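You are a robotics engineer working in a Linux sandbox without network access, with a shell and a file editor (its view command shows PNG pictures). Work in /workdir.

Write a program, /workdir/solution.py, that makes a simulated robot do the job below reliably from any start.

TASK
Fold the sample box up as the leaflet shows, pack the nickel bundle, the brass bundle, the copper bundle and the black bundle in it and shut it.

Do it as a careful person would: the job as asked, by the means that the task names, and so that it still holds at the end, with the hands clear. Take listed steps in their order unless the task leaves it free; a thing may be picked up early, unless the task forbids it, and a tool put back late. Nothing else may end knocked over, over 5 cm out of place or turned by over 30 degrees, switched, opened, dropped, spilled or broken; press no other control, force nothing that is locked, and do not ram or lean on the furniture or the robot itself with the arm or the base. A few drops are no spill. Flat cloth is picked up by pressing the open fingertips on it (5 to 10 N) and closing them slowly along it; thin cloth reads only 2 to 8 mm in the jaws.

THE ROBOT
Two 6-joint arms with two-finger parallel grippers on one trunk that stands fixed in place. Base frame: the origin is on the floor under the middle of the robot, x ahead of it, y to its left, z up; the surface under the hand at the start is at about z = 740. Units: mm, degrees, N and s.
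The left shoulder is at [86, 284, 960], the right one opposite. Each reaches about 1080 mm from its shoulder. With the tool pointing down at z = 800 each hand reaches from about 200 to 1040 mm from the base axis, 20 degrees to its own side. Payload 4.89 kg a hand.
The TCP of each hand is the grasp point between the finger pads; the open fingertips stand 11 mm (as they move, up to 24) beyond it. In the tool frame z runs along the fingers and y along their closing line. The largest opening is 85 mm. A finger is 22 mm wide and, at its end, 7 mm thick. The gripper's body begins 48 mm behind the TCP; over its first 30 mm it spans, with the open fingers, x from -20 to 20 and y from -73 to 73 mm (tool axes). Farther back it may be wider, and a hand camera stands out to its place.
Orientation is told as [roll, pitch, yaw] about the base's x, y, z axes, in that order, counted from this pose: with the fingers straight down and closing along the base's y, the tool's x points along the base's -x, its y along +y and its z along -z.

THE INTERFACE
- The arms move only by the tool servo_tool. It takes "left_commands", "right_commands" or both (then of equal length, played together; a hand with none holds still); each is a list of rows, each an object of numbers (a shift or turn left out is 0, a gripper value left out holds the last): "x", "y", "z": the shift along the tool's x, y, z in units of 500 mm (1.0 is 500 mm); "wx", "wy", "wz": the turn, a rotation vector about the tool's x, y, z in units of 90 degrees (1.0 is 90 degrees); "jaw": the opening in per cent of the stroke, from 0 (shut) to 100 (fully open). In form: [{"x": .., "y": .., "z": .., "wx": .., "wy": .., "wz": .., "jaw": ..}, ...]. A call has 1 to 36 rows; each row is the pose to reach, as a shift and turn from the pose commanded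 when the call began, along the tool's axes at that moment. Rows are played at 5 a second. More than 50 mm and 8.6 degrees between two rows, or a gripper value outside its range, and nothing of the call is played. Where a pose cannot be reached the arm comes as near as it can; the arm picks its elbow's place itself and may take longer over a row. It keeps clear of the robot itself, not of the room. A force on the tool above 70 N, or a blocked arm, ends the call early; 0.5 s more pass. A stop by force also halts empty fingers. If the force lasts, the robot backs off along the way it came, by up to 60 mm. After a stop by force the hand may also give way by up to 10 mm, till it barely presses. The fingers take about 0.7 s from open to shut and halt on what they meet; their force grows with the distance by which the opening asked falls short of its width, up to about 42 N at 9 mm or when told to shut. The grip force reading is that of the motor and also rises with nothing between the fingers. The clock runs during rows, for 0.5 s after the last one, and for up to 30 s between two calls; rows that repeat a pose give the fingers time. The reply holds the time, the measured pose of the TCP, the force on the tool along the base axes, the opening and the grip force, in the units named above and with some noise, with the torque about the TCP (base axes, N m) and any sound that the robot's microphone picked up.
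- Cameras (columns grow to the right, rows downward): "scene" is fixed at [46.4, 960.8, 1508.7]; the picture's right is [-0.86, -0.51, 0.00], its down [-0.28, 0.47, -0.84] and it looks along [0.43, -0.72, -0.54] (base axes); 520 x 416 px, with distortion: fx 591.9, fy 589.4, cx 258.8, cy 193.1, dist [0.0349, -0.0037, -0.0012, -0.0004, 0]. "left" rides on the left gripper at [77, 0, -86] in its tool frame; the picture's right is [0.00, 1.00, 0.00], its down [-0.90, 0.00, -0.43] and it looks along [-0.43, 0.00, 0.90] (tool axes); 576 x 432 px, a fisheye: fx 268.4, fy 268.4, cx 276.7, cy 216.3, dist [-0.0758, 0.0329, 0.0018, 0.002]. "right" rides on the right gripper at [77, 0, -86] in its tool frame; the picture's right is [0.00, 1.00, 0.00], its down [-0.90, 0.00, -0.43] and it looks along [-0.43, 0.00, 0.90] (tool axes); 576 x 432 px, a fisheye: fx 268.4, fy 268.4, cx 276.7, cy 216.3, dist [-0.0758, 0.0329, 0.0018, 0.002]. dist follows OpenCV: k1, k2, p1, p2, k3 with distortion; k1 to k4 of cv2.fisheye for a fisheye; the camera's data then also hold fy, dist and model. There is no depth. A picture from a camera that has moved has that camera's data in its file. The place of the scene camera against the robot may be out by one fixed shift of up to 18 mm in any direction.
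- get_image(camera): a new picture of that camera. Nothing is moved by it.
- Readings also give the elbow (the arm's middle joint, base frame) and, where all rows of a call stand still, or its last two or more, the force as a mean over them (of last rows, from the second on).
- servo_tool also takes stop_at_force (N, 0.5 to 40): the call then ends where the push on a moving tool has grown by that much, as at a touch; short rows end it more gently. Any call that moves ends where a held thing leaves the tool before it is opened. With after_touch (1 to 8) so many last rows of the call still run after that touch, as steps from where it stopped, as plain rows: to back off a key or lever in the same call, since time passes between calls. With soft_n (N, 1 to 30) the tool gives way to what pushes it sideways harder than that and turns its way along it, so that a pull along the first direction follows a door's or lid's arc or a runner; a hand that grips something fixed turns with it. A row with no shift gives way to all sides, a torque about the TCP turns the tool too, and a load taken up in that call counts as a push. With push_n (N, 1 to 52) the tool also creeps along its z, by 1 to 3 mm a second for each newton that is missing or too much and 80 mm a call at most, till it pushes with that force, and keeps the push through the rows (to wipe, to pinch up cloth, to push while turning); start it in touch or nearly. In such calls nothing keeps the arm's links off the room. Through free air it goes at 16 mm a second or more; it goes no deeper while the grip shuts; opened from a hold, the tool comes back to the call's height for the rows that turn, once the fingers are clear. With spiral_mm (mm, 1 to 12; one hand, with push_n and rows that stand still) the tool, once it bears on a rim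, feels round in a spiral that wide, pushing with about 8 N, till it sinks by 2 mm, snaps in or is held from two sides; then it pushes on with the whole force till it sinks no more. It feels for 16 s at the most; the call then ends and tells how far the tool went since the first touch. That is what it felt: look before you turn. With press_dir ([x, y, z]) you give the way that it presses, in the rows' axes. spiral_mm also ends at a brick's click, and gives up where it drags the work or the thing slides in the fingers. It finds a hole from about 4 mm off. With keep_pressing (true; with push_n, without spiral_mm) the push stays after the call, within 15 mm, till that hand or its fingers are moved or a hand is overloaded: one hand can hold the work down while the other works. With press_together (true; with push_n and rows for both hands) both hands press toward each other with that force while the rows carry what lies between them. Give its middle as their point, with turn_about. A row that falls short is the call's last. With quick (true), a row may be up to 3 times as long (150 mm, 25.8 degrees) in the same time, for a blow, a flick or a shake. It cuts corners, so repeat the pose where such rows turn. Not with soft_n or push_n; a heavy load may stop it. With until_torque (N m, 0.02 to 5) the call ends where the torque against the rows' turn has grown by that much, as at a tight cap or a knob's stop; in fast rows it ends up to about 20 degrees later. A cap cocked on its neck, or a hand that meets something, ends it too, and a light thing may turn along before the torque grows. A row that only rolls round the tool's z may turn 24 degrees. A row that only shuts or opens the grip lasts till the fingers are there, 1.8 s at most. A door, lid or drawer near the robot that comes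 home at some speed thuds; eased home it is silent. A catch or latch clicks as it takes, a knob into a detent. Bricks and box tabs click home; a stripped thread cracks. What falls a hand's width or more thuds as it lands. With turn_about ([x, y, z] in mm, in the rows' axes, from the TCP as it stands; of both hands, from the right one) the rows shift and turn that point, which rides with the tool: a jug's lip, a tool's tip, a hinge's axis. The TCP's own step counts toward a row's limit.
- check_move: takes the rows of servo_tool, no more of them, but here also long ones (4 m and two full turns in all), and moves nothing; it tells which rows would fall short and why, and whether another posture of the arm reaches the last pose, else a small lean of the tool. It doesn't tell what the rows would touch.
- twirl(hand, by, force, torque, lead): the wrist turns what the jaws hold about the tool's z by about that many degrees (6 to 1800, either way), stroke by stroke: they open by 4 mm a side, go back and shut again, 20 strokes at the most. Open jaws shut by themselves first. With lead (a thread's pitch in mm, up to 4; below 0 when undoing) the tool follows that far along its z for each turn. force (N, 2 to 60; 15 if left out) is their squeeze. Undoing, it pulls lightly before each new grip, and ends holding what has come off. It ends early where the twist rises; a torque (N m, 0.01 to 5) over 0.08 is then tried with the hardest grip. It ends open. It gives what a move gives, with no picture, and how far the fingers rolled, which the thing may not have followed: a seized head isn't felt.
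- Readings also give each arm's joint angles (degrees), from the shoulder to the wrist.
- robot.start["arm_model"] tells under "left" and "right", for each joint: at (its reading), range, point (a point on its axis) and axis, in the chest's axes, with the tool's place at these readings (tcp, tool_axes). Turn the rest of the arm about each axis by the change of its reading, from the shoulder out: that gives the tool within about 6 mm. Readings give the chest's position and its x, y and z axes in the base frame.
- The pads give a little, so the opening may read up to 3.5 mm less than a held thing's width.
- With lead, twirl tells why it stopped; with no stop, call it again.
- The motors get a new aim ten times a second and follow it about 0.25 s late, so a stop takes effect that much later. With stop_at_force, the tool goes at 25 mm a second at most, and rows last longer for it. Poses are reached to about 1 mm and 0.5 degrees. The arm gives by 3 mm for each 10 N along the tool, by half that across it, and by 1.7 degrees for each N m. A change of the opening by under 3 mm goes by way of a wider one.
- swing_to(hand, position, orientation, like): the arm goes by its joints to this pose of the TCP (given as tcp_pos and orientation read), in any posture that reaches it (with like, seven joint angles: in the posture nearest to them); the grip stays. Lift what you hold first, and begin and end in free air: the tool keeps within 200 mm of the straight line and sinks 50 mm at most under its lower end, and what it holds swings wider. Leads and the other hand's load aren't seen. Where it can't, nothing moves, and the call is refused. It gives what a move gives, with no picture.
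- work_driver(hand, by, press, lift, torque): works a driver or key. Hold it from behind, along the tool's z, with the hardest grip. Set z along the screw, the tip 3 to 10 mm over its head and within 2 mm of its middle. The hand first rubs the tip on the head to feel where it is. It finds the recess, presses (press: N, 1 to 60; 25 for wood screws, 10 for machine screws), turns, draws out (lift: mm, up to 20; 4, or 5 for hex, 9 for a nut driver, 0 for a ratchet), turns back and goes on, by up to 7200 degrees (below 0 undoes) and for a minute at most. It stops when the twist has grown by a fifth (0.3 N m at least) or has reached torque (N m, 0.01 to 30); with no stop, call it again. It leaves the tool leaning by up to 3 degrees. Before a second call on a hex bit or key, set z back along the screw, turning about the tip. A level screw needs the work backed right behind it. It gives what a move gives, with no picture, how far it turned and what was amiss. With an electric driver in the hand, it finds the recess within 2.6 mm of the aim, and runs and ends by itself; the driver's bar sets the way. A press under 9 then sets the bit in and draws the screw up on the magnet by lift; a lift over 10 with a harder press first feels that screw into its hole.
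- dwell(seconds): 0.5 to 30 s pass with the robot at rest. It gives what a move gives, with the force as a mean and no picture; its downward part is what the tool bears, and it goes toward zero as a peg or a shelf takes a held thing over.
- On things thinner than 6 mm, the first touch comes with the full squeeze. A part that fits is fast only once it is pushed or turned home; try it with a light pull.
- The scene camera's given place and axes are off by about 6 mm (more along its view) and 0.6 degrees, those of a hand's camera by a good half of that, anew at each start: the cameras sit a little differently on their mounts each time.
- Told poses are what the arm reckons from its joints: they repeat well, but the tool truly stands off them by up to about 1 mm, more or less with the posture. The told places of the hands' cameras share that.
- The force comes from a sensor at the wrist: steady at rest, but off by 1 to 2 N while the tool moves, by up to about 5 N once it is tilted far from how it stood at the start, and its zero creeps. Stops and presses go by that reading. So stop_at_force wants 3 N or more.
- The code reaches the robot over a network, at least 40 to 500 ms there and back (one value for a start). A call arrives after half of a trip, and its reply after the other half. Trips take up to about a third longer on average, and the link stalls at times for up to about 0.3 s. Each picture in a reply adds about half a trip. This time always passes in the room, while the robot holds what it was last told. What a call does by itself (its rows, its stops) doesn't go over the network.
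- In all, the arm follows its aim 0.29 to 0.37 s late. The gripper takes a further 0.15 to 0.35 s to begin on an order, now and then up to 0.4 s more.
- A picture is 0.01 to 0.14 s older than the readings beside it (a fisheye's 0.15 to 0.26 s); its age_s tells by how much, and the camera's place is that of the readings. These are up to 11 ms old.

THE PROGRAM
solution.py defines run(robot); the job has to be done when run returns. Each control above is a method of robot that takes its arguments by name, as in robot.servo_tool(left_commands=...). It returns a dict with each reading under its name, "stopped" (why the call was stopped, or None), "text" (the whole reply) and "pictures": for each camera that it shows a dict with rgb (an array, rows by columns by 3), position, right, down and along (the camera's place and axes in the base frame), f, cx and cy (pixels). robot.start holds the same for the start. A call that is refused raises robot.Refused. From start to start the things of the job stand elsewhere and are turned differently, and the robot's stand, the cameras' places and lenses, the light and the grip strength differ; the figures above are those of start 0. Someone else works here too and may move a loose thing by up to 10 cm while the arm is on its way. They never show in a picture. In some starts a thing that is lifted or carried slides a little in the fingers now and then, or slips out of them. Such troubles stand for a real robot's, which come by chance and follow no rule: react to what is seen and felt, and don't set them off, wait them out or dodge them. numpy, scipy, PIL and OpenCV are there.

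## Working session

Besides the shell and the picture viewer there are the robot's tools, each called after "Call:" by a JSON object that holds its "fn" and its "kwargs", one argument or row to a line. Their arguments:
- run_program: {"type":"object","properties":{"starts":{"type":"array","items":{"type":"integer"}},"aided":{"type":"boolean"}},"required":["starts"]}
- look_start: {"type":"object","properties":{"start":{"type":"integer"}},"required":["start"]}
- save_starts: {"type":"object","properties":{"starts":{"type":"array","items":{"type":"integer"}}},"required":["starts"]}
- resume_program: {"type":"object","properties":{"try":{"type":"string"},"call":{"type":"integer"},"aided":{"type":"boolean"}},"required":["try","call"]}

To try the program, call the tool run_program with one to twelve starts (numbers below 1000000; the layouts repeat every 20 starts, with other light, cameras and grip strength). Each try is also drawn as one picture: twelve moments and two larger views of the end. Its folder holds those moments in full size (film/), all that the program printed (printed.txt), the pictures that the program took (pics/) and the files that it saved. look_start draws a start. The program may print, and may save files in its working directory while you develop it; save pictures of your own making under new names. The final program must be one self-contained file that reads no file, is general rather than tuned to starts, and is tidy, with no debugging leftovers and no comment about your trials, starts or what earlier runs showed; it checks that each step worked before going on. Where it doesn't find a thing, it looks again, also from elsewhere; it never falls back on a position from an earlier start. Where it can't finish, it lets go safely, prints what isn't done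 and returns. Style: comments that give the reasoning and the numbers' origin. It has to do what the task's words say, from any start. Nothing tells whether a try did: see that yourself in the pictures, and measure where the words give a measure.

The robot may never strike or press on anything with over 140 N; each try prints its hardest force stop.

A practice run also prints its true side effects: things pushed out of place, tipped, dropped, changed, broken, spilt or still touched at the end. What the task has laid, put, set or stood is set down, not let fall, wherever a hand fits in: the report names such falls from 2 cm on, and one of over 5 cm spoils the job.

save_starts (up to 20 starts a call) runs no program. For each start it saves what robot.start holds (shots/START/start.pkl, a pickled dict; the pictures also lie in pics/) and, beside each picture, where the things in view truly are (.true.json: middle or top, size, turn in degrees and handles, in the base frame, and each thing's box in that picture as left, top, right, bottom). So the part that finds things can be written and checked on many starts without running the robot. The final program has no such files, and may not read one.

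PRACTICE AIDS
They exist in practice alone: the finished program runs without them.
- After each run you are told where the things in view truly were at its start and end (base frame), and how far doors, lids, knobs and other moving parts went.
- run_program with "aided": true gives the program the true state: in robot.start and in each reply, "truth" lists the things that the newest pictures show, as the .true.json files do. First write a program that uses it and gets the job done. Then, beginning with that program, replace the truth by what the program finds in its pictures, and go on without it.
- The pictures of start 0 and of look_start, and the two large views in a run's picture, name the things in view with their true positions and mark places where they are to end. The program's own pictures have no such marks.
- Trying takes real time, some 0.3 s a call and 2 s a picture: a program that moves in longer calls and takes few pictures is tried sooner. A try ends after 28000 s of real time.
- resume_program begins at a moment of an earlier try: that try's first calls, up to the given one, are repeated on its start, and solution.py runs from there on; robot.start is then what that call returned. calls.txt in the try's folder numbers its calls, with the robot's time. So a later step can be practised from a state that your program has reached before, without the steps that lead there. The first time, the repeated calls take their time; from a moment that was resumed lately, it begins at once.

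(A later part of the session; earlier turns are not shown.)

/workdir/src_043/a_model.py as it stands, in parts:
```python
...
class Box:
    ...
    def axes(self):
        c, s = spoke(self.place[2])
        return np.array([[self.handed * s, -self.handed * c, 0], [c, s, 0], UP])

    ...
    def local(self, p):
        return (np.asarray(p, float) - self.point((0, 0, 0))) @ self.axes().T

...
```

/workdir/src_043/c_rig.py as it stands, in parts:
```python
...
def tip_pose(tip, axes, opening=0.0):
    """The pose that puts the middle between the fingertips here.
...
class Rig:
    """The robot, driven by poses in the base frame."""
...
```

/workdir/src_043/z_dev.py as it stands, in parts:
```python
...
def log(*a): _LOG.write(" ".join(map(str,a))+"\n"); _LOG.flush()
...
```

```bash
cd /workdir && ./S 050 | cut -c1-260; W=190 ./P 050/406 19 140
```

```text
--- runs/050_start400
2:   move [ 0.  0. 16.]
10:   move [0. 0. 0.]
20: == DONE [868s/1486]
20: == end {'FRW': 90, 'WT': 77, 'IW': 102, 'BW': 87, 'LID': 96, 'FLAP': 84, 'NS': 90, 'NFE': 90, 'NBE': 90, 'NW': 96, 'FS': 90, 'FFE': 90, 'FBE': 90, 'FW': 95} [('ni', array([-47. ,   3.1,  12. ])), ('br', array([-20. ,  -1.9,  12. ])), ('co', array([12.3, -1
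--- runs/050_start401
2:   move [ 0.  0. 12.]
10:   move [0. 0. 4.]
20: == DONE [770s/1264]
20: == end {'FRW': 90, 'WT': 77, 'IW': 102, 'BW': 87, 'LID': 95, 'FLAP': 85, 'NS': 90, 'NFE': 90, 'NBE': 89, 'NW': 96, 'FS': 90, 'FFE': 90, 'FBE': 90, 'FW': 95} [('ni', array([-44.1,  -2.1,  12. ])), ('br', array([-25.1,  -3.5,  12. ])), ('co', array([ 6.6,  0
--- runs/050_start403
2:   move [0. 0. 0.]
10:   move [-12. -84. -20.]
20: == DONE [699s/1213]
20: == end {'FRW': 90, 'WT': 78, 'IW': 101, 'BW': 87, 'LID': 95, 'FLAP': 84, 'NS': 90, 'NFE': 90, 'NBE': 89, 'NW': 95, 'FS': 90, 'FFE': 90, 'FBE': 89, 'FW': 95} [('ni', array([-48. ,  -0.4,  12. ])), ('br', array([-22.6,   2.9,  12. ])), ('co', array([10.7,  0
--- runs/050_start405
2:   move [0. 0. 4.]
10:   move [ 0.  0. 28.]
20: == DONE [773s/1310]
20: == end {'FRW': 89, 'WT': 81, 'IW': 98, 'BW': 87, 'LID': 95, 'FLAP': 84, 'NS': 90, 'NFE': 90, 'NBE': 89, 'NW': 96, 'FS': 90, 'FFE': 90, 'FBE': 89, 'FW': 95} [('ni', array([-43.7,  -0.8,  12. ])), ('br', array([-25.5,  -1.5,  12. ])), ('co', array([ 9.6,  0.
--- runs/050_start406
2:   move [-24.   0.   0.]
10:   move [12. 70.  0.]
19: !! HITCH the lid does not stay shut
19: !! HITCH the lid does not stay shut
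19: !! HITCH the lid does not stay shut
19: !! HITCH the lid does not stay shut
19: !! FAILED shut the lid Hitch('the lid does not stay shut') 
19: == end {'FRW': 90, 'WT': 78, 'IW': 101, 'BW': 52, 'LID': 56, 'FLAP': -20, 'NS': 89, 'NFE': 90, 'NBE': 88, 'NW': 93, 'FS': 89, 'FFE': 90, 'FBE': 86, 'FW': 92} [('ni', array([-48.5,  -0.4,  12. ])), ('br', array([-29.5,  -1.3,  12. ])), ('co', array([ 4.9,  
--- runs/050_start409
2:   move [ 0.  0. -8.]
10:   move [0. 0. 0.]
20: == DONE [727s/1228]
20: == end {'FRW': 90, 'WT': 78, 'IW': 101, 'BW': 88, 'LID': 94, 'FLAP': 86, 'NS': 89, 'NFE': 90, 'NBE': 89, 'NW': 97, 'FS': 89, 'FFE': 90, 'FBE': 89, 'FW': 95} [('ni', array([-40. ,   0.5,  12. ])), ('br', array([-17.4,   0.5,  12. ])), ('co', array([10.6, -2
--- runs/050_start411
2:   move [ 12. -14. -16.]
10:   move [0. 0. 8.]
20: == DONE [782s/1350]
20: == end {'FRW': 90, 'WT': 77, 'IW': 103, 'BW': 87, 'LID': 95, 'FLAP': 83, 'NS': 90, 'NFE': 90, 'NBE': 89, 'NW': 96, 'FS': 90, 'FFE': 90, 'FBE': 89, 'FW': 95} [('ni', array([-47.7,  -3.6,  12. ])), ('br', array([-19.8,  -0.5,  12. ])), ('co', array([13.2, -1
--- runs/050_start413
2:   move [0. 0. 0.]
10:   move [ 0.  0. 12.]
20: == DONE [739s/1312]
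20: == end {'FRW': 89, 'WT': 82, 'IW': 97, 'BW': 89, 'LID': 94, 'FLAP': 86, 'NS': 90, 'NFE': 90, 'NBE': 90, 'NW': 96, 'FS': 90, 'FFE': 90, 'FBE': 89, 'FW': 95} [('ni', array([-49.2,  -1.4,  12. ])), ('br', array([-21.8,   0.3,  12. ])), ('co', array([ 8.2, -0.
--- runs/050_start415
2:   move [0. 0. 0.]
10:   move [12. 70. 16.]
20: == DONE [750s/1236]
20: == end {'FRW': 90, 'WT': 78, 'IW': 101, 'BW': 87, 'LID': 95, 'FLAP': 84, 'NS': 90, 'NFE': 90, 'NBE': 89, 'NW': 96, 'FS': 90, 'FFE': 90, 'FBE': 90, 'FW': 95} [('ni', array([-46.8,   0.1,  12. ])), ('br', array([-25.5,  -1.6,  12. ])), ('co', array([11.7, -1
--- runs/050_start417
2:   move [24. 14.  0.]
10:   move [-24.  28.  32.]
20: == DONE [760s/1296]
20: == end {'FRW': 90, 'WT': 78, 'IW': 101, 'BW': 87, 'LID': 95, 'FLAP': 84, 'NS': 90, 'NFE': 90, 'NBE': 89, 'NW': 96, 'FS': 90, 'FFE': 90, 'FBE': 89, 'FW': 95} [('ni', array([-45.1,  -0.5,  12. ])), ('br', array([-22.9,  -1.2,  12. ])), ('co', array([ 6.5, -2
--- runs/050_start418
2:   move [12.  0.  0.]
10:   move [ 0. 42. 12.]
20: == DONE [850s/1399]
20: == end {'FRW': 90, 'WT': 78, 'IW': 101, 'BW': 88, 'LID': 95, 'FLAP': 84, 'NS': 90, 'NFE': 90, 'NBE': 90, 'NW': 97, 'FS': 90, 'FFE': 90, 'FBE': 89, 'FW': 96} [('ni', array([-44.2,  -0.8,  12. ])), ('br', array([-26.6,   3. ,  12. ])), ('co', array([ 7.4,  0
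--- runs/050_start419
2:   move [0. 0. 0.]
10:   move [  0.   0. -12.]
20: == DONE [750s/1264]
20: == end {'FRW': 90, 'WT': 78, 'IW': 101, 'BW': 87, 'LID': 95, 'FLAP': 85, 'NS': 90, 'NFE': 90, 'NBE': 89, 'NW': 95, 'FS': 90, 'FFE': 90, 'FBE': 89, 'FW': 95} [('ni', array([-41.4,  -0.4,  12. ])), ('br', array([-20.3,   0.2,  12. ])), ('co', array([11.7, -0
== step 19 call 308 shut the lid  [685s/1190]
#309 689s inspect:878  F(-86.0,-9.9,144.0) F(-1,-1,1) |  
#310 689s inspect:879 LOOK |  
  fit 0.98 [376.9  16.6 269.5] err(0.1,-0.6,-0.5)
#311 694s shut_lid:1405  F(-35.4,-106.0,60.4) F(-0,-0,0) R(-46.8,234.3,85.7) F(2,2,-4) j75.5 |  
#312 696s shut_lid:1406  F(-35.1,-80.8,15.6) F(-1,0,0) |  
#313 704s shut_lid:1408  R(-44.9,89.9,105.3) F(2,4,-4) j75.5 | LID=16 FBE=89 
#314 710s shut_lid:1408  R(-45.6,44.5,45.5) F(1,10,2) j77.0 | FRW=90 BW=91 LID=70 FBE=93 box=377,18,y180 nickel=425,19,752 
#315 712s shut_lid:1410  F(-35.1,-105.7,19.2) F(-1,1,0) | LID=69 box=377,19,y-180 nickel=424,21,752 brass=406,22,752 copper=372,20,752 
#316 714s tuck_flap:1430  F(-0.2,-101.2,56.1) F(-1,0,-0) | black=332,19,752 
#317 717s tuck_flap:1434  F(-0.8,-74.9,46.6) F(-0,-1,1) R(-45.2,43.7,47.8) F(1,2,-2) j77.0 | IW=101 BW=89 LID=66 FLAP=84 FBE=89 box=377,20,y-180 STOP row 10 (right hand): the held thing left
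#318 718s tuck_flap:1434  F(0.7,-69.2,46.2) F(-0,-11,1) R(-45.9,43.9,52.8) F(0,7,13) j77.3 | FRW=91 BW=83 LID=69 FLAP=71 FFE=91 box=377,16,y-178 brass=406,19,752 copper=372,16,752 black=332,
#319 721s tuck_flap:1435  R(-46.0,41.0,53.9) F(5,7,38) j80.7 | FRW=89 LID=70 FLAP=68 FFE=90 FW=95 nickel=424,18,752 
#320 724s tuck_flap:1437  F(2.7,-79.0,43.5) F(3,-20,-1) R(-46.8,42.2,47.9) F(3,11,34) j79.5 | FRW=90 BW=84 LID=75 FLAP=41 FW=94 box=377,12,y-177 nickel=425,16,752 brass=406,16,752 copper=372
#321 725s tuck_flap:1439  F(1.0,-88.0,48.6) F(-1,-0,-0) | BW=89 LID=78 FLAP=-6 FS=89 FW=93 box=377,11,y-177 STOP row 5 (right hand): the held thing left the tool
#322 728s tuck_flap:1439  F(0.0,-130.0,95.8) F(-1,0,-0) R(-46.0,41.1,33.0) F(-0,5,2) j74.0 | BW=91 LID=84 FLAP=-2 NBE=90 FBE=90 
#323 729s shut_lid:1412  R(-45.6,41.9,31.4) F(1,2,-1) j78.4 | BW=90 STOP row 4 (right hand): the held thing left the tool
#324 730s shut_lid:1412  R(-45.8,40.4,26.8) F(3,4,11) j77.3 | BW=91 LID=88 FLAP=-5 FBE=91 
#325 739s shut_lid:1414 dwell | FLAP=-6 box=377,12,y-177 
#326 740s shut_lid:1417  R(-45.4,42.0,28.4) F(1,2,-1) j75.1 | BW=89 LID=89 FLAP=-2 NBE=89 FBE=89 STOP row 4 (right hand): the held thing left the tool
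#327 742s shut_lid:1417  R(-44.4,47.7,41.4) F(-0,1,-1) j75.1 | BW=86 LID=80 
#328 745s shut_lid:1418  R(-44.6,233.5,85.3) F(2,2,-4) j75.1 | BW=52 LID=53 
#329 749s stand_back:942  F(-20.9,-279.9,220.0) F(-1,0,-0) | NBE=88 NW=94 FBE=86 
#330 752s inspect:878  R(-85.4,188.8,144.0) F(0,1,0) |  
#331 752s inspect:879 LOOK |  
  fit 0.10 [372.7  -0.7 281.9] err(6.8,11.5,8.9)
  fit 0.98 [377.2   8.  272.6] err(-0.0,4.0,-0.4)
  fit 0.97 [377.   10.4 272.7] err(0.1,1.6,-0.3)
  fit 0.27 [373.5  -2.7 273.9] err(4.5,14.4,0.9)
  bend lid 58.0 true 52.6
!! HITCH the lid does not stay shut
#332 755s withdraw:954  F(-35.8,-286.8,220.0) F(-1,0,0) |  
#333 757s withdraw:954  R(-75.0,184.8,200.1) F(0,1,0) |  
#334 759s overview:811  F(-109.0,-187.2,400.4) F(-1,-0,-0) R(-90.4,213.2,400.6) F(0,-0,0) |  
#335 759s overview:812 LOOK |  
#336 759s overview:812 LOOK |  
  fit 0.56 [376.9  11.4 272.8] err(0.1,0.5,-0.2)
  fit 0.67 [376.6  11.3 272.5] err(0.4,0.7,-0.5)
  fit 0.68 [376.7  11.5 272.7] err(0.3,0.5,-0.3)
  fit 0.65 [376.7  11.5 272.7] err(0.3,0.5,-0.3)
  fit 0.54 [377.1  11.4 272.9] err(-0.0,0.6,-0.1)
  fit 0.64 [376.7  11.3 272.7] err(0.3,0.7,-0.3)
  fit 0.68 [376.7  11.5 272.7] err(0.3,0.4,-0.3)
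  fit 0.64 [376.9  11.5 272.8] err(0.1,0.5,-0.2)
  bundles  brass err[-0.6 -5.2 -1.6]
#337 771s park:805  F(-27.5,-507.3,266.7) F(-1,0,0) R(22.5,530.9,266.0) F(0,-0,0) |  
#338 775s inspect:878  F(-85.8,-10.6,143.8) F(-1,-0,1) |  
#339 775s inspect:879 LOOK |  
  fit 0.69 [376.6  12.4 272.9] err(0.4,-0.4,-0.1)
  fit 0.84 [377.6  13.1 273. ] err(-0.6,-1.1,0.0)
  fit 0.71 [377.1  11.4 272.9] err(-0.0,0.6,-0.1)
  fit 0.65 [376.6  15.  272.9] err(0.2,-3.0,-0.1)
#340 781s shut_lid:1405  F(-33.9,-106.3,59.5) F(-1,1,1) R(-44.8,190.5,59.7) F(0,1,-2) j75.1 |  
#341 784s shut_lid:1406  F(-35.6,-80.9,16.4) F(-1,0,0) |  
#342 792s shut_lid:1408  R(-45.2,42.1,44.9) F(1,3,-1) j75.1 | BW=88 LID=73 FBE=89 
#343 793s shut_lid:1410  F(-35.7,-105.0,20.3) F(-1,1,0) | BW=87 LID=74 
#344 796s tuck_flap:1430  F(-0.3,-100.9,56.1) F(-0,0,0) |  
#345 799s tuck_flap:1434  F(1.0,-72.8,45.9) F(2,-25,0) R(-46.2,49.9,49.6) F(-1,26,2) j78.4 | BW=84 LID=72 FLAP=29 box=378,4,y-176 nickel=425,9,752 brass=407,8,752 copper=373,4,752 black=333,
#346 801s tuck_flap:1435  R(-45.7,43.6,41.6) F(2,2,-1) j85.1 | BW=85 LID=79 FLAP=-50 FW=92 box=377,9,y-175 nickel=425,13,752 brass=406,12,752 copper=373,7,752 black=333,3,752 STOP row 7 (rig
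#347 802s tuck_flap:1435  R(-45.8,42.2,39.4) F(-0,3,5) j76.2 | BW=86 LID=82 FLAP=-57 
#348 804s tuck_flap:1437  F(-0.1,-70.8,47.0) F(-1,-2,1) R(-45.8,41.8,36.1) F(1,3,-2) j75.5 | LID=85 FLAP=-58 STOP row 7 (right hand): the held thing left the tool
#349 805s tuck_flap:1437  F(0.5,-72.8,45.8) F(-2,-2,-1) R(-45.8,41.1,35.1) F(2,6,4) j75.8 | BW=87 FLAP=-57 
#350 808s tuck_flap:1439  F(0.4,-129.9,95.7) F(-1,1,0) | BW=88 FLAP=-14 NBE=89 
#351 810s shut_lid:1412  R(-44.9,40.6,26.5) F(3,3,11) j77.0 | BW=90 LID=89 FLAP=-20 NBE=90 FBE=90 
#352 819s shut_lid:1414 dwell | FLAP=-22 
#353 821s shut_lid:1417  R(-45.2,48.0,42.6) F(1,2,-1) j75.1 | BW=86 LID=80 FLAP=-14 NBE=89 FBE=89 
#354 823s shut_lid:1418  R(-44.8,189.9,59.9) F(1,1,-2) j75.1 | BW=52 LID=53 NBE=88 FBE=86 
#355 827s stand_back:942  F(-37.0,-276.8,219.4) F(-1,0,0) | FLAP=-13 NW=93 
#356 830s inspect:878  R(-86.0,190.1,144.9) F(1,0,1) |  
#357 830s inspect:879 LOOK |  
  fit 0.24 [395.2  30.3 262.7] err(-15.3,-23.4,-12.3)
  fit 0.99 [377.2   5.2 275. ] err(0.1,3.8,0.0)
  fit 0.98 [376.9   7.7 275.1] err(0.2,1.3,0.1)
  fit 0.23 [392.2   6.6 262.8] err(-15.3,0.5,-12.2)
  bend lid 60.0 true 53.4
!! HITCH the lid does not stay shut
#358 833s withdraw:954  F(-47.7,-283.2,219.6) F(-1,0,-0) |  
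#359 835s withdraw:954  R(-80.1,184.4,199.9) F(0,1,-0) |  
#360 837s overview:811  F(-116.6,-186.0,400.5) F(-1,-0,0) R(-81.1,212.0,400.8) F(-0,-0,0) |  
#361 837s overview:812 LOOK |  
#362 837s overview:812 LOOK |  
  fit 0.54 [376.5   9.9 275.2] err(0.4,-0.9,0.2)
  fit 0.69 [376.6  10.  275. ] err(0.3,-1.0,0.0)
  fit 0.72 [376.5   9.9 275. ] err(0.4,-1.0,0.0)
  fit 0.66 [376.6   9.8 275. ] err(0.4,-0.8,0.0)
  bundles  black err[-2.  -3.9  0.5] nickel err[ 265.8 -246.    12.2]
#363 847s park:805  F(-48.0,-507.9,266.0) F(-1,1,0) R(43.4,527.1,266.5) F(-0,-0,0) |  
#364 851s inspect:878  F(-85.8,-10.2,144.6) F(-2,-1,1) |  
#365 851s inspect:879 LOOK |  
  fit 0.72 [376.7   9.7 275.1] err(0.2,-0.7,0.1)
  fit 0.81 [378.   10.4 275.2] err(-1.1,-1.3,0.2)
  fit 0.71 [377.3   8.9 275. ] err(-0.3,0.2,0.0)
  fit 0.68 [376.7  12.6 275.1] err(-0.1,-3.6,0.1)
#366 857s shut_lid:1405  F(-34.3,-105.7,60.5) F(-2,1,1) R(-45.5,190.2,59.8) F(1,2,-2) j75.1 |  
#367 860s shut_lid:1406  F(-34.8,-80.2,16.3) F(-2,0,0) |  
#368 868s shut_lid:1408  R(-44.8,41.8,43.8) F(1,3,-2) j75.1 | BW=87 LID=75 FBE=89 
#369 869s shut_lid:1410  F(-34.7,-105.7,20.5) F(-2,1,0) |  
#370 872s tuck_flap:1430  F(-0.3,-100.9,56.5) F(-2,-1,0) |  
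#371 874s tuck_flap:1434  F(-0.3,-66.6,47.1) F(-1,-3,2) R(-44.8,42.6,46.1) F(2,6,-4) j75.5 | BW=85 FLAP=-42 
#372 877s tuck_flap:1435  R(-45.6,40.8,37.8) F(2,2,4) j75.8 | BW=86 LID=83 FLAP=-65 
#373 879s tuck_flap:1437  F(-0.3,-74.2,46.6) F(-1,-1,1) R(-45.5,40.6,33.3) F(2,2,3) j75.5 | LID=87 FLAP=-60 
#374 882s tuck_flap:1439  F(0.0,-130.9,96.0) F(-2,0,0) | BW=87 LID=88 FLAP=-18 NBE=89 
#375 884s shut_lid:1412  R(-45.4,39.6,25.5) F(3,1,10) j77.0 | BW=88 LID=92 FLAP=-29 
#376 892s shut_lid:1414 dwell | FRW=89 BW=87 LID=93 FLAP=-33 
#377 894s shut_lid:1417  R(-45.3,48.0,42.1) F(1,1,-2) j75.5 | FRW=90 BW=86 LID=80 FLAP=-18 
#378 897s shut_lid:1418  R(-45.3,189.7,60.1) F(1,1,-2) j75.1 | BW=52 LID=56 NBE=88 FBE=86 
#379 900s stand_back:942  F(-47.1,-276.2,219.8) F(-1,-0,0) |  
#380 904s inspect:878  R(-86.0,189.1,143.9) F(1,0,0) |  
#381 904s inspect:879 LOOK |  
  fit 0.20 [388.8  21.6 265.7] err(-10.8,-13.5,-9.3)
  fit 0.94 [378.    5.5 275.2] err(-0.7,3.5,0.2)
  fit 0.97 [377.4   8.2 275.2] err(-0.3,0.8,0.2)
  fit 0.25 [387.9   1.7 266.2] err(-11.3,6.6,-8.8)
  bend lid 58.0 true 55.8
!! HITCH the lid does not stay shut
#382 906s withdraw:954  F(-48.0,-278.3,220.0) F(-1,0,1) |  
#383 908s withdraw:954  R(-87.0,187.1,200.1) F(1,0,-0) |  
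#384 910s overview:811  F(-116.2,-181.6,400.2) F(-1,-0,0) R(-81.0,217.3,400.7) F(0,-0,0) |  
#385 910s overview:812 LOOK |  
#386 910s overview:812 LOOK |  
  fit 0.56 [376.9  10.4 275.3] err(-0.1,-1.4,0.3)
  fit 0.64 [376.9  10.5 275.2] err(-0.0,-1.5,0.2)
  fit 0.68 [376.8  10.4 275.2] err(0.0,-1.4,0.2)
  fit 0.65 [377.1  10.4 275.4] err(-0.2,-1.4,0.4)
  fit 0.56 [376.9  10.4 275.3] err(-0.1,-1.4,0.3)
  fit 0.68 [376.8  10.5 275.2] err(0.0,-1.5,0.2)
  fit 0.67 [376.8  10.4 275.2] err(0.1,-1.4,0.2)
  fit 0.65 [377.1  10.4 275.4] err(-0.2,-1.4,0.4)
  bundles  black err[-2.  -3.5  1.4] copper err[-2.3 -3.3  0.7]
#387 923s park:805  F(-48.2,-507.1,266.6) F(-1,-0,0) R(43.9,528.7,266.1) F(-0,-1,1) |  
#388 927s inspect:878  F(-85.1,-9.8,142.8) F(-1,-0,1) |  
#389 927s inspect:879 LOOK |  
  fit 0.68 [376.7   9.5 275.5] err(0.3,-0.6,0.5)
  fit 0.82 [377.8  10.4 275.6] err(-0.9,-1.3,0.6)
  fit 0.70 [377.3   8.8 275.5] err(-0.2,0.2,0.5)
  fit 0.65 [376.9  12.1 275.5] err(-0.2,-3.1,0.5)
#390 933s shut_lid:1405  F(-34.7,-105.8,59.6) F(-1,1,0) R(-44.9,192.0,58.9) F(1,1,-2) j75.1 |  
#391 935s shut_lid:1406  F(-34.8,-80.7,15.7) F(-1,0,1) |  
#392 943s shut_lid:1408  R(-44.9,41.9,44.8) F(1,3,-2) j75.1 | BW=87 LID=75 FBE=89 
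#393 944s shut_lid:1410  F(-34.5,-105.2,19.4) F(-1,-0,0) | BW=86 
```

```bash
cd /workdir && ls runs/050_start406/pics/*.png | wc -l; ls runs/050_start406/pics/*.png | tail -32 | xargs -n1 basename | tr '\n' ' '; echo; for s in 400 401 403 405 409 411 413 415 417 418 419; do echo "-- $s"; W=175 ./P 050/$s 19 40 | grep -E "fit|tuck_flap|shut_lid:14(08|10|12)" | grep -v "fit 0.[0-7]" | cut -c1-175| head -12; done
```

```text
61
230_right.png 245_right.png 257_right.png 261_left.png 268_right.png 287_left.png 290_left.png 297_left.png 303_left.png 305_left.png 313_left.png 321_left.png 323_left.png 331_left.png 339_left.png 341_left.png 349_left.png 355_left.png 357_left.png 380_right.png 384_left.png 385_right.png 388_left.png 407_right.png 412_left.png 413_right.png 416_left.png 433_right.png 437_left.png 438_right.png 442_left.png 459_right.png 
-- 400
  fit 0.96 [466.1 -17.2  68.7] err(0.2,0.8,-0.3)
#306 816s shut_lid:1408  R(-43.9,89.8,106.0) F(-0,-1,-1) j74.8 | LID=15 box=466,-17,y-21 
#307 822s shut_lid:1408  R(-44.0,41.8,44.6) F(-1,-1,1) j75.2 | BW=91 LID=70 
#308 823s shut_lid:1410  F(-34.6,-105.6,20.0) F(1,1,-2) |  
#309 826s tuck_flap:1430  F(0.4,-100.4,55.7) F(0,0,-1) |  
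#310 829s tuck_flap:1434  R(-43.9,43.1,48.2) F(2,2,4) j75.6 F(0.3,-67.6,46.6) F(0,-4,-1) | BW=88 LID=68 FLAP=95 
#311 832s tuck_flap:1435  R(-43.8,40.8,37.9) F(-0,1,4) j75.6 | BW=89 LID=80 FLAP=105 
#312 835s tuck_flap:1437  R(-43.8,40.4,33.6) F(0,1,2) j75.2 F(0.4,-74.3,46.5) F(-1,0,-2) | FRW=89 BW=87 LID=86 FLAP=91 FBE=89 
#313 838s tuck_flap:1439  F(0.6,-131.0,96.2) F(-0,1,-2) | BW=86 LID=87 FLAP=90 NBE=89 
#314 840s shut_lid:1412  R(-43.8,39.3,22.7) F(1,-2,3) j75.6 | FRW=90 WT=77 BW=87 LID=96 FLAP=84 NBE=90 FS=90 FBE=90 
  fit 1.00 [467.  -17.1  69. ] err(-0.9,0.3,0.0)
-- 401
  fit 0.99 [ 470.1 -108.2   82.7] err(-1.1,-0.0,-0.3)
#311 722s shut_lid:1408  R(-45.6,90.2,105.9) F(-1,0,-0) j75.5 | LID=14 FBE=89 
#312 728s shut_lid:1408  R(-45.2,42.2,45.9) F(-1,0,3) j76.2 | BW=91 LID=68 FBE=90 box=470,-108,y-7 
#313 729s shut_lid:1410  F(-34.7,-105.8,19.9) F(1,-1,-0) | LID=69 
#314 732s tuck_flap:1430  F(0.1,-101.5,56.0) F(1,-0,-1) |  
#315 734s tuck_flap:1434  R(-45.4,43.4,49.1) F(-1,2,4) j76.5 F(0.0,-67.4,46.6) F(1,-6,1) | WT=77 BW=88 LID=67 FLAP=93 FFE=91 FBE=89 
#316 736s tuck_flap:1435  R(-45.2,41.4,38.1) F(-3,2,5) j76.5 | LID=80 FLAP=102 FFE=90 
#317 739s tuck_flap:1437  R(-45.0,41.1,34.0) F(-1,1,2) j76.2 F(0.0,-73.9,46.8) F(1,-1,-0) | BW=87 LID=86 FLAP=91 
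#318 742s tuck_flap:1439  F(0.1,-130.7,95.8) F(1,-0,-1) | BW=86 FLAP=90 NBE=89 
#319 744s shut_lid:1412  R(-45.5,39.3,23.2) F(0,-0,4) j76.5 | BW=87 LID=95 FLAP=85 NBE=90 FS=89 FBE=90 
  fit 0.99 [ 469.5 -108.3   82.6] err(0.4,-0.3,-0.4)
-- 403
  fit 0.97 [334.2 -24.3  76.9] err(1.0,0.5,-0.1)
#289 653s shut_lid:1408  R(-45.3,91.0,105.5) F(-0,2,-2) j75.7 | LID=14 FBE=89 
#290 658s shut_lid:1408  R(-45.6,42.6,45.4) F(1,2,0) j75.7 | BW=91 LID=68 FBE=90 
#291 660s shut_lid:1410  F(-35.2,-105.5,19.7) F(1,0,0) | FRW=89 LID=69 
#292 662s tuck_flap:1430  F(-0.5,-101.6,56.3) F(1,-0,-0) |  
#293 665s tuck_flap:1434  R(-45.5,43.7,49.3) F(2,3,5) j76.8 F(-0.1,-67.9,46.3) F(2,-6,1) | FRW=90 BW=88 LID=67 FLAP=90 FFE=91 FBE=89 
#294 667s tuck_flap:1435  R(-45.8,42.0,37.7) F(0,3,4) j76.8 | BW=86 LID=83 FLAP=97 FW=95 box=335,-24,y-13 
#295 669s tuck_flap:1437  R(-45.8,41.5,33.3) F(-1,2,1) j75.9 F(-0.5,-74.0,46.7) F(0,0,-0) | FRW=89 BW=87 LID=87 FLAP=91 
#296 672s tuck_flap:1439  F(-0.3,-131.1,96.0) F(1,-0,-1) | BW=86 FLAP=90 NBE=89 FFE=90 
#297 674s shut_lid:1412  R(-45.4,40.0,22.9) F(-1,-2,5) j76.8 | FRW=90 WT=78 BW=87 LID=95 FLAP=84 FS=90 FBE=90 
  fit 1.00 [333.4 -24.6  76.7] err(1.5,-1.0,-0.3)
-- 405
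  fit 0.97 [344.7  21.4 282. ] err(0.2,-0.4,0.0)
#312 725s shut_lid:1408  R(-45.4,90.9,105.6) F(-1,-1,-1) j75.2 | LID=15 FBE=89 nickel=388,32,752 
#313 731s shut_lid:1408  R(-45.8,42.7,44.9) F(0,-1,1) j75.5 | BW=91 LID=70 FBE=90 
#314 732s shut_lid:1410  F(-34.2,-105.6,19.5) F(-0,0,0) | FLAP=52 
#315 735s tuck_flap:1430  F(0.6,-101.2,55.7) F(0,-0,-0) |  
#316 738s tuck_flap:1434  F(0.1,-67.1,46.7) F(1,-4,0) R(-45.6,44.7,48.5) F(0,1,3) j76.0 | BW=88 LID=68 FLAP=95 FBE=89 
#317 740s tuck_flap:1435  R(-45.9,41.1,38.5) F(-2,1,4) j76.0 | BW=90 LID=79 FLAP=105 FBE=90 
#318 742s tuck_flap:1437  F(0.0,-74.4,46.4) F(0,0,0) R(-45.7,40.9,33.8) F(-0,1,2) j75.5 | BW=88 LID=86 FLAP=92 FBE=89 
#319 745s tuck_flap:1439  F(0.3,-131.5,95.6) F(0,1,-0) | BW=87 LID=87 FLAP=91 
#320 747s shut_lid:1412  R(-45.3,40.1,23.7) F(0,-1,7) j76.5 | WT=81 LID=95 FLAP=84 FS=90 FBE=90 
  fit 0.99 [345.4  22.3 281.8] err(-0.6,-1.2,-0.2)
-- 409
  fit 0.95 [461.1  95.5 283.8] err(0.0,0.5,0.8)
#304 681s shut_lid:1408  R(-44.6,90.3,106.0) F(-1,0,3) j74.8 | LID=15 FBE=89 
#305 686s shut_lid:1408  R(-45.2,42.7,44.8) F(-2,1,3) j75.1 | BW=91 LID=69 FBE=90 
#306 687s shut_lid:1410  F(-34.7,-105.4,20.0) F(-1,-1,-0) |  
#307 690s tuck_flap:1430  F(0.5,-101.1,56.4) F(-1,-0,0) |  
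#308 692s tuck_flap:1434  F(0.5,-67.5,46.8) F(-0,-5,1) R(-45.0,44.5,48.3) F(1,2,6) j76.0 | FRW=90 BW=88 LID=67 FLAP=94 FBE=89 
#309 695s tuck_flap:1435  R(-44.9,42.3,38.5) F(-0,3,7) j76.0 | BW=89 LID=78 FLAP=104 FBE=90 
#310 697s tuck_flap:1437  F(0.6,-73.8,46.4) F(-0,0,0) R(-44.8,41.1,33.0) F(-1,2,4) j75.7 | FRW=89 LID=85 FLAP=93 FBE=89 
#311 700s tuck_flap:1439  F(0.6,-130.9,95.5) F(-1,0,0) |  
#312 702s shut_lid:1412  R(-44.7,40.7,23.4) F(-0,0,7) j76.0 | FRW=90 LID=93 FLAP=87 FS=89 
  fit 0.98 [462.9  95.7 282.8] err(-1.8,0.8,-0.2)
-- 411
  fit 0.99 [352.3  67.3 267.9] err(0.8,-0.2,-0.1)
#312 733s shut_lid:1408  R(-45.2,90.5,103.8) F(1,-0,-0) j74.8 | FRW=90 LID=15 FBE=89 FW=95 
#313 739s shut_lid:1408  R(-45.0,42.9,43.4) F(0,-1,2) j75.2 | BW=91 LID=71 FBE=90 
#314 740s shut_lid:1410  F(-34.8,-105.7,19.3) F(0,-1,-0) |  
#315 743s tuck_flap:1430  F(0.4,-101.4,56.0) F(0,-1,-0) | IW=101 
#316 746s tuck_flap:1434  F(-0.4,-67.9,46.6) F(-1,-5,0) R(-44.9,43.4,46.8) F(-0,1,4) j75.6 | BW=88 LID=70 FLAP=95 FBE=89 
#317 748s tuck_flap:1435  R(-44.8,41.6,36.2) F(0,1,5) j76.0 | FRW=89 BW=86 LID=84 FLAP=96 
#318 750s tuck_flap:1437  F(0.0,-73.3,47.0) F(0,0,-0) R(-44.7,41.3,31.5) F(-0,1,3) j75.2 | BW=87 LID=88 FLAP=90 FBE=90 
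#319 753s tuck_flap:1439  F(0.2,-131.3,95.9) F(0,0,-0) | LID=89 FBE=89 
#320 756s shut_lid:1412  R(-45.0,40.9,23.3) F(1,-0,11) j76.4 | FRW=90 WT=77 BW=88 LID=94 FLAP=84 NBE=90 FS=90 FBE=90 
  fit 0.98 [354.2  66.3 267.7] err(-1.2,0.6,-0.3)
-- 413
  fit 0.99 [453.5  -2.2 255.5] err(-1.5,-0.2,0.5)
#293 690s shut_lid:1408  R(-44.8,91.1,104.5) F(1,-2,2) j74.8 | LID=15 FBE=89 
#294 696s shut_lid:1408  R(-44.9,45.3,45.6) F(1,6,6) j78.4 | BW=91 LID=70 FBE=92 
#295 697s shut_lid:1410  F(-36.7,-105.5,20.1) F(1,-0,-0) | box=452,-1,y166 nickel=502,-11,752 
#296 700s tuck_flap:1430  F(-1.4,-100.8,55.4) F(1,-0,0) | box=452,0,y166 
#297 703s tuck_flap:1434  F(-1.5,-66.8,46.4) F(1,-4,0) R(-45.0,44.6,48.2) F(0,4,6) j77.3 | IW=97 LID=66 FLAP=103 
#298 705s tuck_flap:1435  R(-45.4,43.7,40.6) F(0,5,11) j79.1 | LID=76 FLAP=112 brass=475,-6,752 
#299 707s tuck_flap:1437  F(-1.8,-73.9,45.4) F(2,-1,-1) R(-45.1,43.0,35.3) F(-1,5,7) j79.6 | LID=83 FLAP=95 box=452,1,y166 copper=446,4,752 black=408,6,752 
#300 710s tuck_flap:1439  F(-0.9,-130.3,95.4) F(1,-0,-0) | LID=84 NBE=92 box=452,2,y166 nickel=502,-8,752 
#301 712s shut_lid:1412  R(-44.9,41.4,27.0) F(0,2,17) j78.9 | LID=92 FS=90 
  fit 0.99 [453.9   2.6 256. ] err(-1.7,-1.0,-0.0)
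-- 415
  fit 0.99 [382.6  27.2 264. ] err(0.4,-0.2,0.0)
#293 701s shut_lid:1408  R(-44.7,90.3,105.5) F(-3,4,-2) j75.2 | LID=15 FBE=89 
#294 706s shut_lid:1408  R(-44.6,42.7,45.0) F(-2,4,0) j75.6 | BW=91 LID=69 FBE=90 
#295 708s shut_lid:1410  F(-34.2,-105.5,20.3) F(0,-0,0) |  
#296 711s tuck_flap:1430  F(0.9,-100.9,55.7) F(0,-1,-0) |  
#297 713s tuck_flap:1434  F(-0.2,-67.2,46.8) F(-0,-4,-0) R(-44.4,43.4,49.1) F(-4,6,3) j76.0 | FRW=90 BW=88 LID=68 FLAP=92 FBE=89 
#298 716s tuck_flap:1435  R(-44.3,41.5,38.1) F(-2,4,2) j76.0 | FRW=89 BW=86 LID=83 FLAP=97 
#299 718s tuck_flap:1437  F(0.6,-73.6,47.0) F(-0,-0,0) R(-44.3,40.0,33.2) F(-2,3,1) j75.6 | LID=87 FLAP=90 
#300 721s tuck_flap:1439  F(1.5,-130.8,96.2) F(1,0,-0) |  
#301 723s shut_lid:1412  R(-44.1,39.6,23.0) F(-1,2,4) j76.0 | FRW=90 WT=78 BW=87 LID=95 FLAP=85 NBE=90 FS=90 FBE=90 
  fit 1.00 [383.5  27.1 263.8] err(-0.4,-0.2,-0.2)
-- 417
  fit 0.95 [326.1 -47.1 307.7] err(-0.6,-0.7,0.7)
#308 712s shut_lid:1408  R(-44.8,89.8,106.3) F(1,1,0) j75.1 | BW=82 LID=16 FBE=89 
#309 719s shut_lid:1408  R(-44.9,42.4,45.5) F(1,1,1) j77.2 | BW=91 LID=69 FLAP=51 FBE=90 box=326,-48,y-142 
#310 720s shut_lid:1410  F(-35.6,-104.8,20.4) F(-0,1,1) | BW=90 
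#311 723s tuck_flap:1430  F(0.1,-100.7,55.9) F(-0,1,0) | BW=91 
#312 725s tuck_flap:1434  F(-0.2,-67.1,46.7) F(0,-4,0) R(-44.9,43.4,49.2) F(2,2,4) j76.8 | FRW=90 BW=88 LID=68 FLAP=93 FFE=91 FBE=89 
#313 728s tuck_flap:1435  R(-45.1,41.1,38.3) F(1,2,4) j76.8 | FRW=89 BW=86 LID=83 FLAP=98 FFE=90 
#314 730s tuck_flap:1437  F(-0.2,-73.8,46.7) F(-0,1,1) R(-44.9,40.6,33.2) F(1,2,2) j76.0 | BW=87 LID=87 FLAP=90 
#315 733s tuck_flap:1439  F(-0.1,-130.7,95.5) F(-0,0,0) | BW=86 LID=88 
#316 735s shut_lid:1412  R(-44.9,39.7,23.6) F(2,-2,7) j76.8 | FRW=90 WT=78 BW=87 LID=95 FLAP=85 NBE=90 FS=90 FBE=90 
  fit 0.98 [325.7 -47.  307.8] err(-0.4,-1.0,-0.2)
-- 418
  fit 0.97 [348.8  32.2 276.9] err(-0.8,-0.1,-0.1)
#312 799s shut_lid:1408  R(-44.4,89.9,104.9) F(-1,2,-0) j75.2 | LID=15 
#313 804s shut_lid:1408  R(-44.2,45.0,46.2) F(0,9,4) j78.7 | BW=91 LID=70 FBE=92 
#314 806s shut_lid:1410  F(-34.7,-105.2,19.7) F(-2,-1,-1) | LID=69 FBE=94 box=348,33,y-173 
#315 809s tuck_flap:1430  F(0.3,-100.7,55.8) F(-1,0,-0) | FRW=89 box=348,34,y-173 
#316 812s tuck_flap:1434  F(0.4,-67.6,46.8) F(-1,-5,1) R(-44.3,44.2,48.6) F(-1,6,6) j78.1 | FRW=90 IW=101 LID=65 FLAP=101 FFE=91 box=347,34,y-173 
#317 814s tuck_flap:1435  R(-44.3,43.3,40.1) F(1,8,9) j79.7 | LID=77 FLAP=110 FFE=90 
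#318 817s tuck_flap:1437  F(0.9,-74.0,46.2) F(-0,-1,-1) R(-44.5,42.4,35.8) F(-2,8,7) j80.0 | FRW=89 LID=82 FLAP=96 box=347,35,y-172 nickel=392,43,752 brass=374,36,752 copper=3
#319 820s tuck_flap:1439  F(0.6,-130.9,95.5) F(-1,0,-1) | LID=84 FLAP=95 NBE=94 box=347,36,y-172 black=303,33,752 
#320 822s shut_lid:1412  R(-44.2,41.2,27.3) F(-0,3,15) j79.7 | FRW=90 LID=92 NBE=93 FS=90 FBE=93 
  fit 0.96 [347.2  37.6 277.3] err(-0.4,-1.5,-0.7)
-- 419
  fit 0.99 [492.4  81.  273.9] err(0.6,1.0,-0.1)
#295 702s shut_lid:1408  R(-45.0,90.6,105.2) F(1,2,-1) j75.2 | LID=15 FBE=89 
#296 707s shut_lid:1408  R(-45.5,42.0,44.4) F(1,2,1) j75.2 | BW=91 LID=69 FLAP=53 FBE=90 
#297 709s shut_lid:1410  F(-35.0,-106.4,19.3) F(0,1,0) |  
#298 711s tuck_flap:1430  F(-0.1,-101.6,55.5) F(0,0,0) |  
#299 714s tuck_flap:1434  F(-0.7,-68.5,46.4) F(-0,-5,1) R(-45.1,43.1,48.6) F(1,4,5) j76.0 | BW=88 LID=67 FLAP=93 FFE=91 FBE=89 
#300 716s tuck_flap:1435  R(-45.2,41.1,37.6) F(0,3,4) j75.6 | BW=90 LID=78 FLAP=105 FBE=90 
#301 719s tuck_flap:1437  F(0.1,-74.7,46.1) F(0,1,0) R(-45.4,40.6,33.0) F(1,1,2) j75.2 | FRW=89 BW=88 LID=85 FLAP=93 FBE=89 
#302 722s tuck_flap:1439  F(-0.0,-131.3,95.8) F(-0,1,-0) | FLAP=92 NBE=89 FFE=90 
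#303 724s shut_lid:1412  R(-45.2,39.6,22.8) F(1,2,5) j76.0 | FRW=90 LID=94 FLAP=85 NBE=90 FS=89 FBE=90 
  fit 0.99 [494.7  81.9 273.8] err(-1.7,0.2,-0.2)
```

```bash
cd /workdir && for d in runs/04[38]_start* runs/050_start*; do echo "${d#runs/} $(awk '/== step 19/{f=1} f' $d/log.txt | grep -E "fit" | head -1 | grep -o 'err([^)]*)') $(awk '/== step 19/{f=1} f' $d/log.txt | grep -E "shut_lid" | sed -n 4p | cut -d' ' -f4- | cut -c1-110)"; done
```

```text
043_start200 err(-0.2,0.9,-0.0)  R(-45.5,42.7,44.5) F(2,0,3) j75.1 | BW=91 LID=69 FBE=90 
043_start202 err(0.1,1.2,0.2)  R(-44.5,42.9,43.5) F(-1,3,1) j75.2 | BW=91 LID=70 FBE=90 
043_start203 err(0.7,1.2,-0.2)  R(-45.3,42.3,45.3) F(0,2,3) j75.2 | BW=91 LID=68 FBE=90 box=335,-25,y-13 
043_start205 err(0.3,0.4,-0.2)  R(-43.6,41.9,43.7) F(-2,1,1) j75.2 | BW=91 LID=70 FBE=90 
043_start210 err(-0.0,-2.4,-0.5)  R(-45.4,44.5,47.2) F(-1,6,4) j79.9 | BW=91 LID=68 FBE=90 box=449,201,y169 
043_start211 err(0.0,-0.7,0.1)  R(-45.8,42.6,44.9) F(-1,3,1) j75.2 | BW=91 LID=69 FBE=90 
043_start213 err(-1.2,1.6,0.6)  R(-44.1,42.9,45.4) F(-2,1,1) j75.2 | BW=91 LID=68 FBE=90 
043_start215 err(0.1,0.5,-0.1)  R(-45.4,42.2,44.5) F(-0,-2,4) j75.7 | BW=91 LID=69 FLAP=53 FBE=90 
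043_start216 err(0.4,0.2,0.3)  R(-45.7,42.7,43.8) F(-0,0,2) j75.6 | BW=91 LID=70 FBE=90 
043_start217 err(-1.8,-0.5,0.5)  R(-44.3,42.0,44.8) F(-1,1,0) j75.2 | BW=91 LID=70 FLAP=53 
043_start218 err(0.6,-0.5,-0.2)  R(-45.0,42.1,44.5) F(2,-2,3) j75.1 | BW=91 LID=69 FBE=90 
043_start219 err(0.7,1.6,-0.3)  R(-45.9,43.1,45.0) F(-1,0,2) j75.2 | BW=91 LID=69 FBE=90 
048_start300 err(-0.7,1.0,0.1)  R(-44.8,42.5,44.4) F(-1,0,3) j75.3 | BW=91 LID=70 FBE=90 
048_start301 err(1.4,0.5,-0.3)  R(-44.7,42.4,45.3) F(1,-1,2) j75.6 | BW=91 LID=69 FBE=90 
048_start302 err(-0.2,0.5,-0.2)  R(-44.8,42.8,43.4) F(-1,0,2) j75.1 | BW=91 LID=70 FBE=90 
048_start304 err(1.1,0.3,-0.5)  R(-45.7,42.1,45.2) F(-0,-0,2) j75.7 | BW=91 LID=69 FLAP=52 FBE=90 
048_start306 err(-0.8,-0.5,-0.1)  R(-44.4,41.6,44.8) F(-1,2,-0) j75.1 | BW=91 LID=69 FBE=90 box=380,17,y-180 
048_start307 err(-0.3,-0.0,-0.5)  R(-45.4,42.7,44.5) F(-1,2,2) j75.2 | BW=91 LID=69 FBE=90 
048_start308 err(-1.3,-0.9,0.1)  R(-45.3,42.8,45.5) F(0,1,3) j75.6 | BW=91 LID=69 FBE=90 
048_start309 err(0.1,0.5,0.4)  R(-44.6,41.9,44.2) F(-0,1,2) j75.3 | BW=91 LID=70 FBE=90 
048_start312 err(-0.4,0.4,-0.1)  R(-44.7,41.6,45.1) F(-1,-0,1) j75.2 | IW=101 BW=91 LID=69 
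048_start313 err(-0.6,-1.1,0.2)  R(-45.9,43.1,45.1) F(-0,-1,1) j75.6 | BW=91 LID=69 FBE=90 
048_start314 err(-1.2,0.0,0.2)  R(-45.8,43.1,44.0) F(0,-1,-0) j75.2 | BW=91 LID=70 FLAP=51 FBE=90 
048_start319 err(0.3,-0.5,0.3)  R(-44.9,42.1,44.4) F(-0,-1,3) j75.5 | BW=91 LID=70 FBE=90 
050_start400 err(0.2,0.8,-0.3)  R(-44.0,41.8,44.6) F(-1,-1,1) j75.2 | BW=91 LID=70 
050_start401 err(-1.1,-0.0,-0.3)  R(-45.2,42.2,45.9) F(-1,0,3) j76.2 | BW=91 LID=68 FBE=90 box=470,-108,y-7 
050_start403 err(1.0,0.5,-0.1)  R(-45.6,42.6,45.4) F(1,2,0) j75.7 | BW=91 LID=68 FBE=90 
050_start405 err(0.2,-0.4,0.0)  R(-45.8,42.7,44.9) F(0,-1,1) j75.5 | BW=91 LID=70 FBE=90 
050_start406 err(0.1,-0.6,-0.5)  R(-45.6,44.5,45.5) F(1,10,2) j77.0 | FRW=90 BW=91 LID=70 FBE=93 box=377,18,y180 nickel=425,19,752 
050_start409 err(0.0,0.5,0.8)  R(-45.2,42.7,44.8) F(-2,1,3) j75.1 | BW=91 LID=69 FBE=90 
050_start411 err(0.8,-0.2,-0.1)  R(-45.0,42.9,43.4) F(0,-1,2) j75.2 | BW=91 LID=71 FBE=90 
050_start413 err(-1.5,-0.2,0.5)  R(-44.9,45.3,45.6) F(1,6,6) j78.4 | BW=91 LID=70 FBE=92 
050_start415 err(0.4,-0.2,0.0)  R(-44.6,42.7,45.0) F(-2,4,0) j75.6 | BW=91 LID=69 FBE=90 
050_start417 err(-0.6,-0.7,0.7)  R(-44.9,42.4,45.5) F(1,1,1) j77.2 | BW=91 LID=69 FLAP=51 FBE=90 box=326,-48,y-142 
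050_start418 err(-0.8,-0.1,-0.1)  R(-44.2,45.0,46.2) F(0,9,4) j78.7 | BW=91 LID=70 FBE=92 
050_start419 err(0.6,1.0,-0.1)  R(-45.5,42.0,44.4) F(1,2,1) j75.2 | BW=91 LID=69 FLAP=53 FBE=90 
```

```bash
cd /workdir && cat > src/x_fine.py <<'EOF'
_play=Rig.play
def _fine(self,paths,carrying=False,**o):
    if o.get('stop_at_force')==20 and len(paths)==1:
        (h,p),=paths.items()
        _play(self,{h:p[:32]},carrying,**o)
        for i in range(32,len(p),2):
            _play(self,{h:p[i:i+2]},carrying,**o)
            pos,ax,_=p[min(i+1,len(p)-1)]; b=SPY.job.box
            tip=pos-tip_pose((0,0,0),ax,75)[0]
            log('   aim mid',b.local(tip),'fingers',sorted([tuple(np.round(b.local(tip+s*37.5*ax[:,1])[1:],1)) for s in(-1,1)]),'grasp',self.reading[h+'_grasp_force'],'M',np.array(self.reading[h+'_moment'])@b.axes().T*10)
        raise RuntimeError('stop here')
    return _play(self,paths,carrying,**o)
Rig.play=_fine
EOF
./mk -r 050/406 19 x_fine.py
```

```text
/workdir/runs/050_start406
call 308
```

Call:
{"fn": "resume_program", "kwargs": {
  "try": "runs/050_start406",
  "call": 308,
  "aided": true
}}

```text
start 406: the program ran to its end; ended at 722 s after 20 calls; force stops 0; side effects: none; picture: runs/051_start406/film.png
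truly, at the start (base frame, mm): sample box middle [383.0, -55.0, 741.0], turned 179.0 degrees; nickel bundle middle [600.0, 192.0, 749.0], turned 63.0 degrees; sample box inside top [383.0, -56.0, 743.0], turned 179.0 degrees; brass bundle middle [575.0, 21.0, 749.0], turned 100.0 degrees; copper bundle middle [580.0, -63.0, 749.0], turned 95.0 degrees; black bundle middle [545.0, -246.0, 749.0], turned -124.0 degrees; sample box left front ear middle [483.0, 37.0, 741.0], turned to -0.0 degrees (shut 90.0, open 0.0); sample box inner wall middle [385.0, 86.0, 741.0], turned to 0.0 degrees (shut 90.0, open 0.0); sample box wall top middle [385.0, 61.0, 741.0], turned to -0.0 degrees (shut 90.0, open 0.0); sample box left lid wing middle [469.0, -235.0, 741.0], turned to 0.0 degrees (shut 90.0, open 0.0); sample box front wall middle [385.0, 36.0, 741.0], turned to -0.0 degrees (shut 90.0, open 0.0); green tray middle [660.0, -510.0, 755.0], turned -90.0 degrees; box leaflet middle [768.0, -40.0, 873.0], turned -87.0 degrees; sample box left side middle [482.0, -56.0, 741.0], turned to 0.0 degrees (shut 90.0, open 0.0); sample box left back ear middle [480.0, -146.0, 741.0], turned to 0.0 degrees (shut 90.0, open 0.0); sample box lid flap middle [380.0, -312.0, 741.0], turned to 0.0 degrees (shut 90.0, open 0.0)
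truly, at the end (base frame, mm): sample box middle [377.0, 16.0, 741.0], turned 180.0 degrees; nickel bundle middle [424.0, 17.0, 752.0], turned -1.0 degrees; sample box inside top [377.0, 14.0, 743.0], turned 180.0 degrees; brass bundle middle [406.0, 18.0, 752.0], turned 0.0 degrees; copper bundle middle [372.0, 16.0, 752.0], turned 2.0 degrees; black bundle middle [332.0, 16.0, 752.0], turned 179.0 degrees; sample box front wall middle [377.0, 85.0, 763.0], turned to 89.4 degrees (shut 90.0, open 0.0); sample box wall top middle [377.0, 82.0, 785.0], turned to 78.3 degrees (shut 90.0, open 0.0); sample box inner wall middle [377.0, 78.0, 765.0], turned to 100.5 degrees (shut 90.0, open 0.0); sample box left side middle [454.0, 16.0, 763.0], turned to 88.5 degrees (shut 90.0, open 0.0); sample box right side middle [300.0, 17.0, 763.0], turned to 89.1 degrees (shut 90.0, open 0.0); sample box lid middle [376.0, -89.0, 838.0], turned to 33.0 degrees (shut 90.0, open 0.0); sample box left lid wing middle [447.0, -74.0, 843.0], turned to 95.7 degrees (shut 90.0, open 0.0); sample box left back ear middle [429.0, -52.0, 763.0], turned to 85.4 degrees (shut 90.0, open 0.0); sample box lid flap middle [376.0, -85.0, 913.0], turned to 52.8 degrees (shut 90.0, open 0.0); sample box back wall middle [376.0, -67.0, 758.0], turned to 49.7 degrees (shut 90.0, open 0.0)
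truly, parts that move: sample box left front ear turns from 90 (shut) to 0 (open) degrees: -0 at the start, -1.1 to 153.3 on the way, 89.5 at the end; sample box inner wall turns from 90 (shut) to 0 (open) degrees: 0 at the start, 0 to 147.9 on the way, 100.5 at the end; sample box wall top turns from 90 (shut) to 0 (open) degrees: -0 at the start, -0 to 80.8 on the way, 78.3 at the end; sample box left lid wing turns from 90 (shut) to 0 (open) degrees: 0 at the start, 0 to 165 on the way, 95.7 at the end; sample box front wall turns from 90 (shut) to 0 (open) degrees: -0 at the start, -0.2 to 90.7 on the way, 89.4 at the end; sample box left side turns from 90 (shut) to 0 (open) degrees: 0 at the start, 0 to 134.8 on the way, 88.5 at the end; sample box left back ear turns from 90 (shut) to 0 (open) degrees: 0 at the start, -1.1 to 149.2 on the way, 85.4 at the end; sample box lid flap turns from 90 (shut) to 0 (open) degrees: 0 at the start, 0 to 101.4 on the way, 52.8 at the end
```

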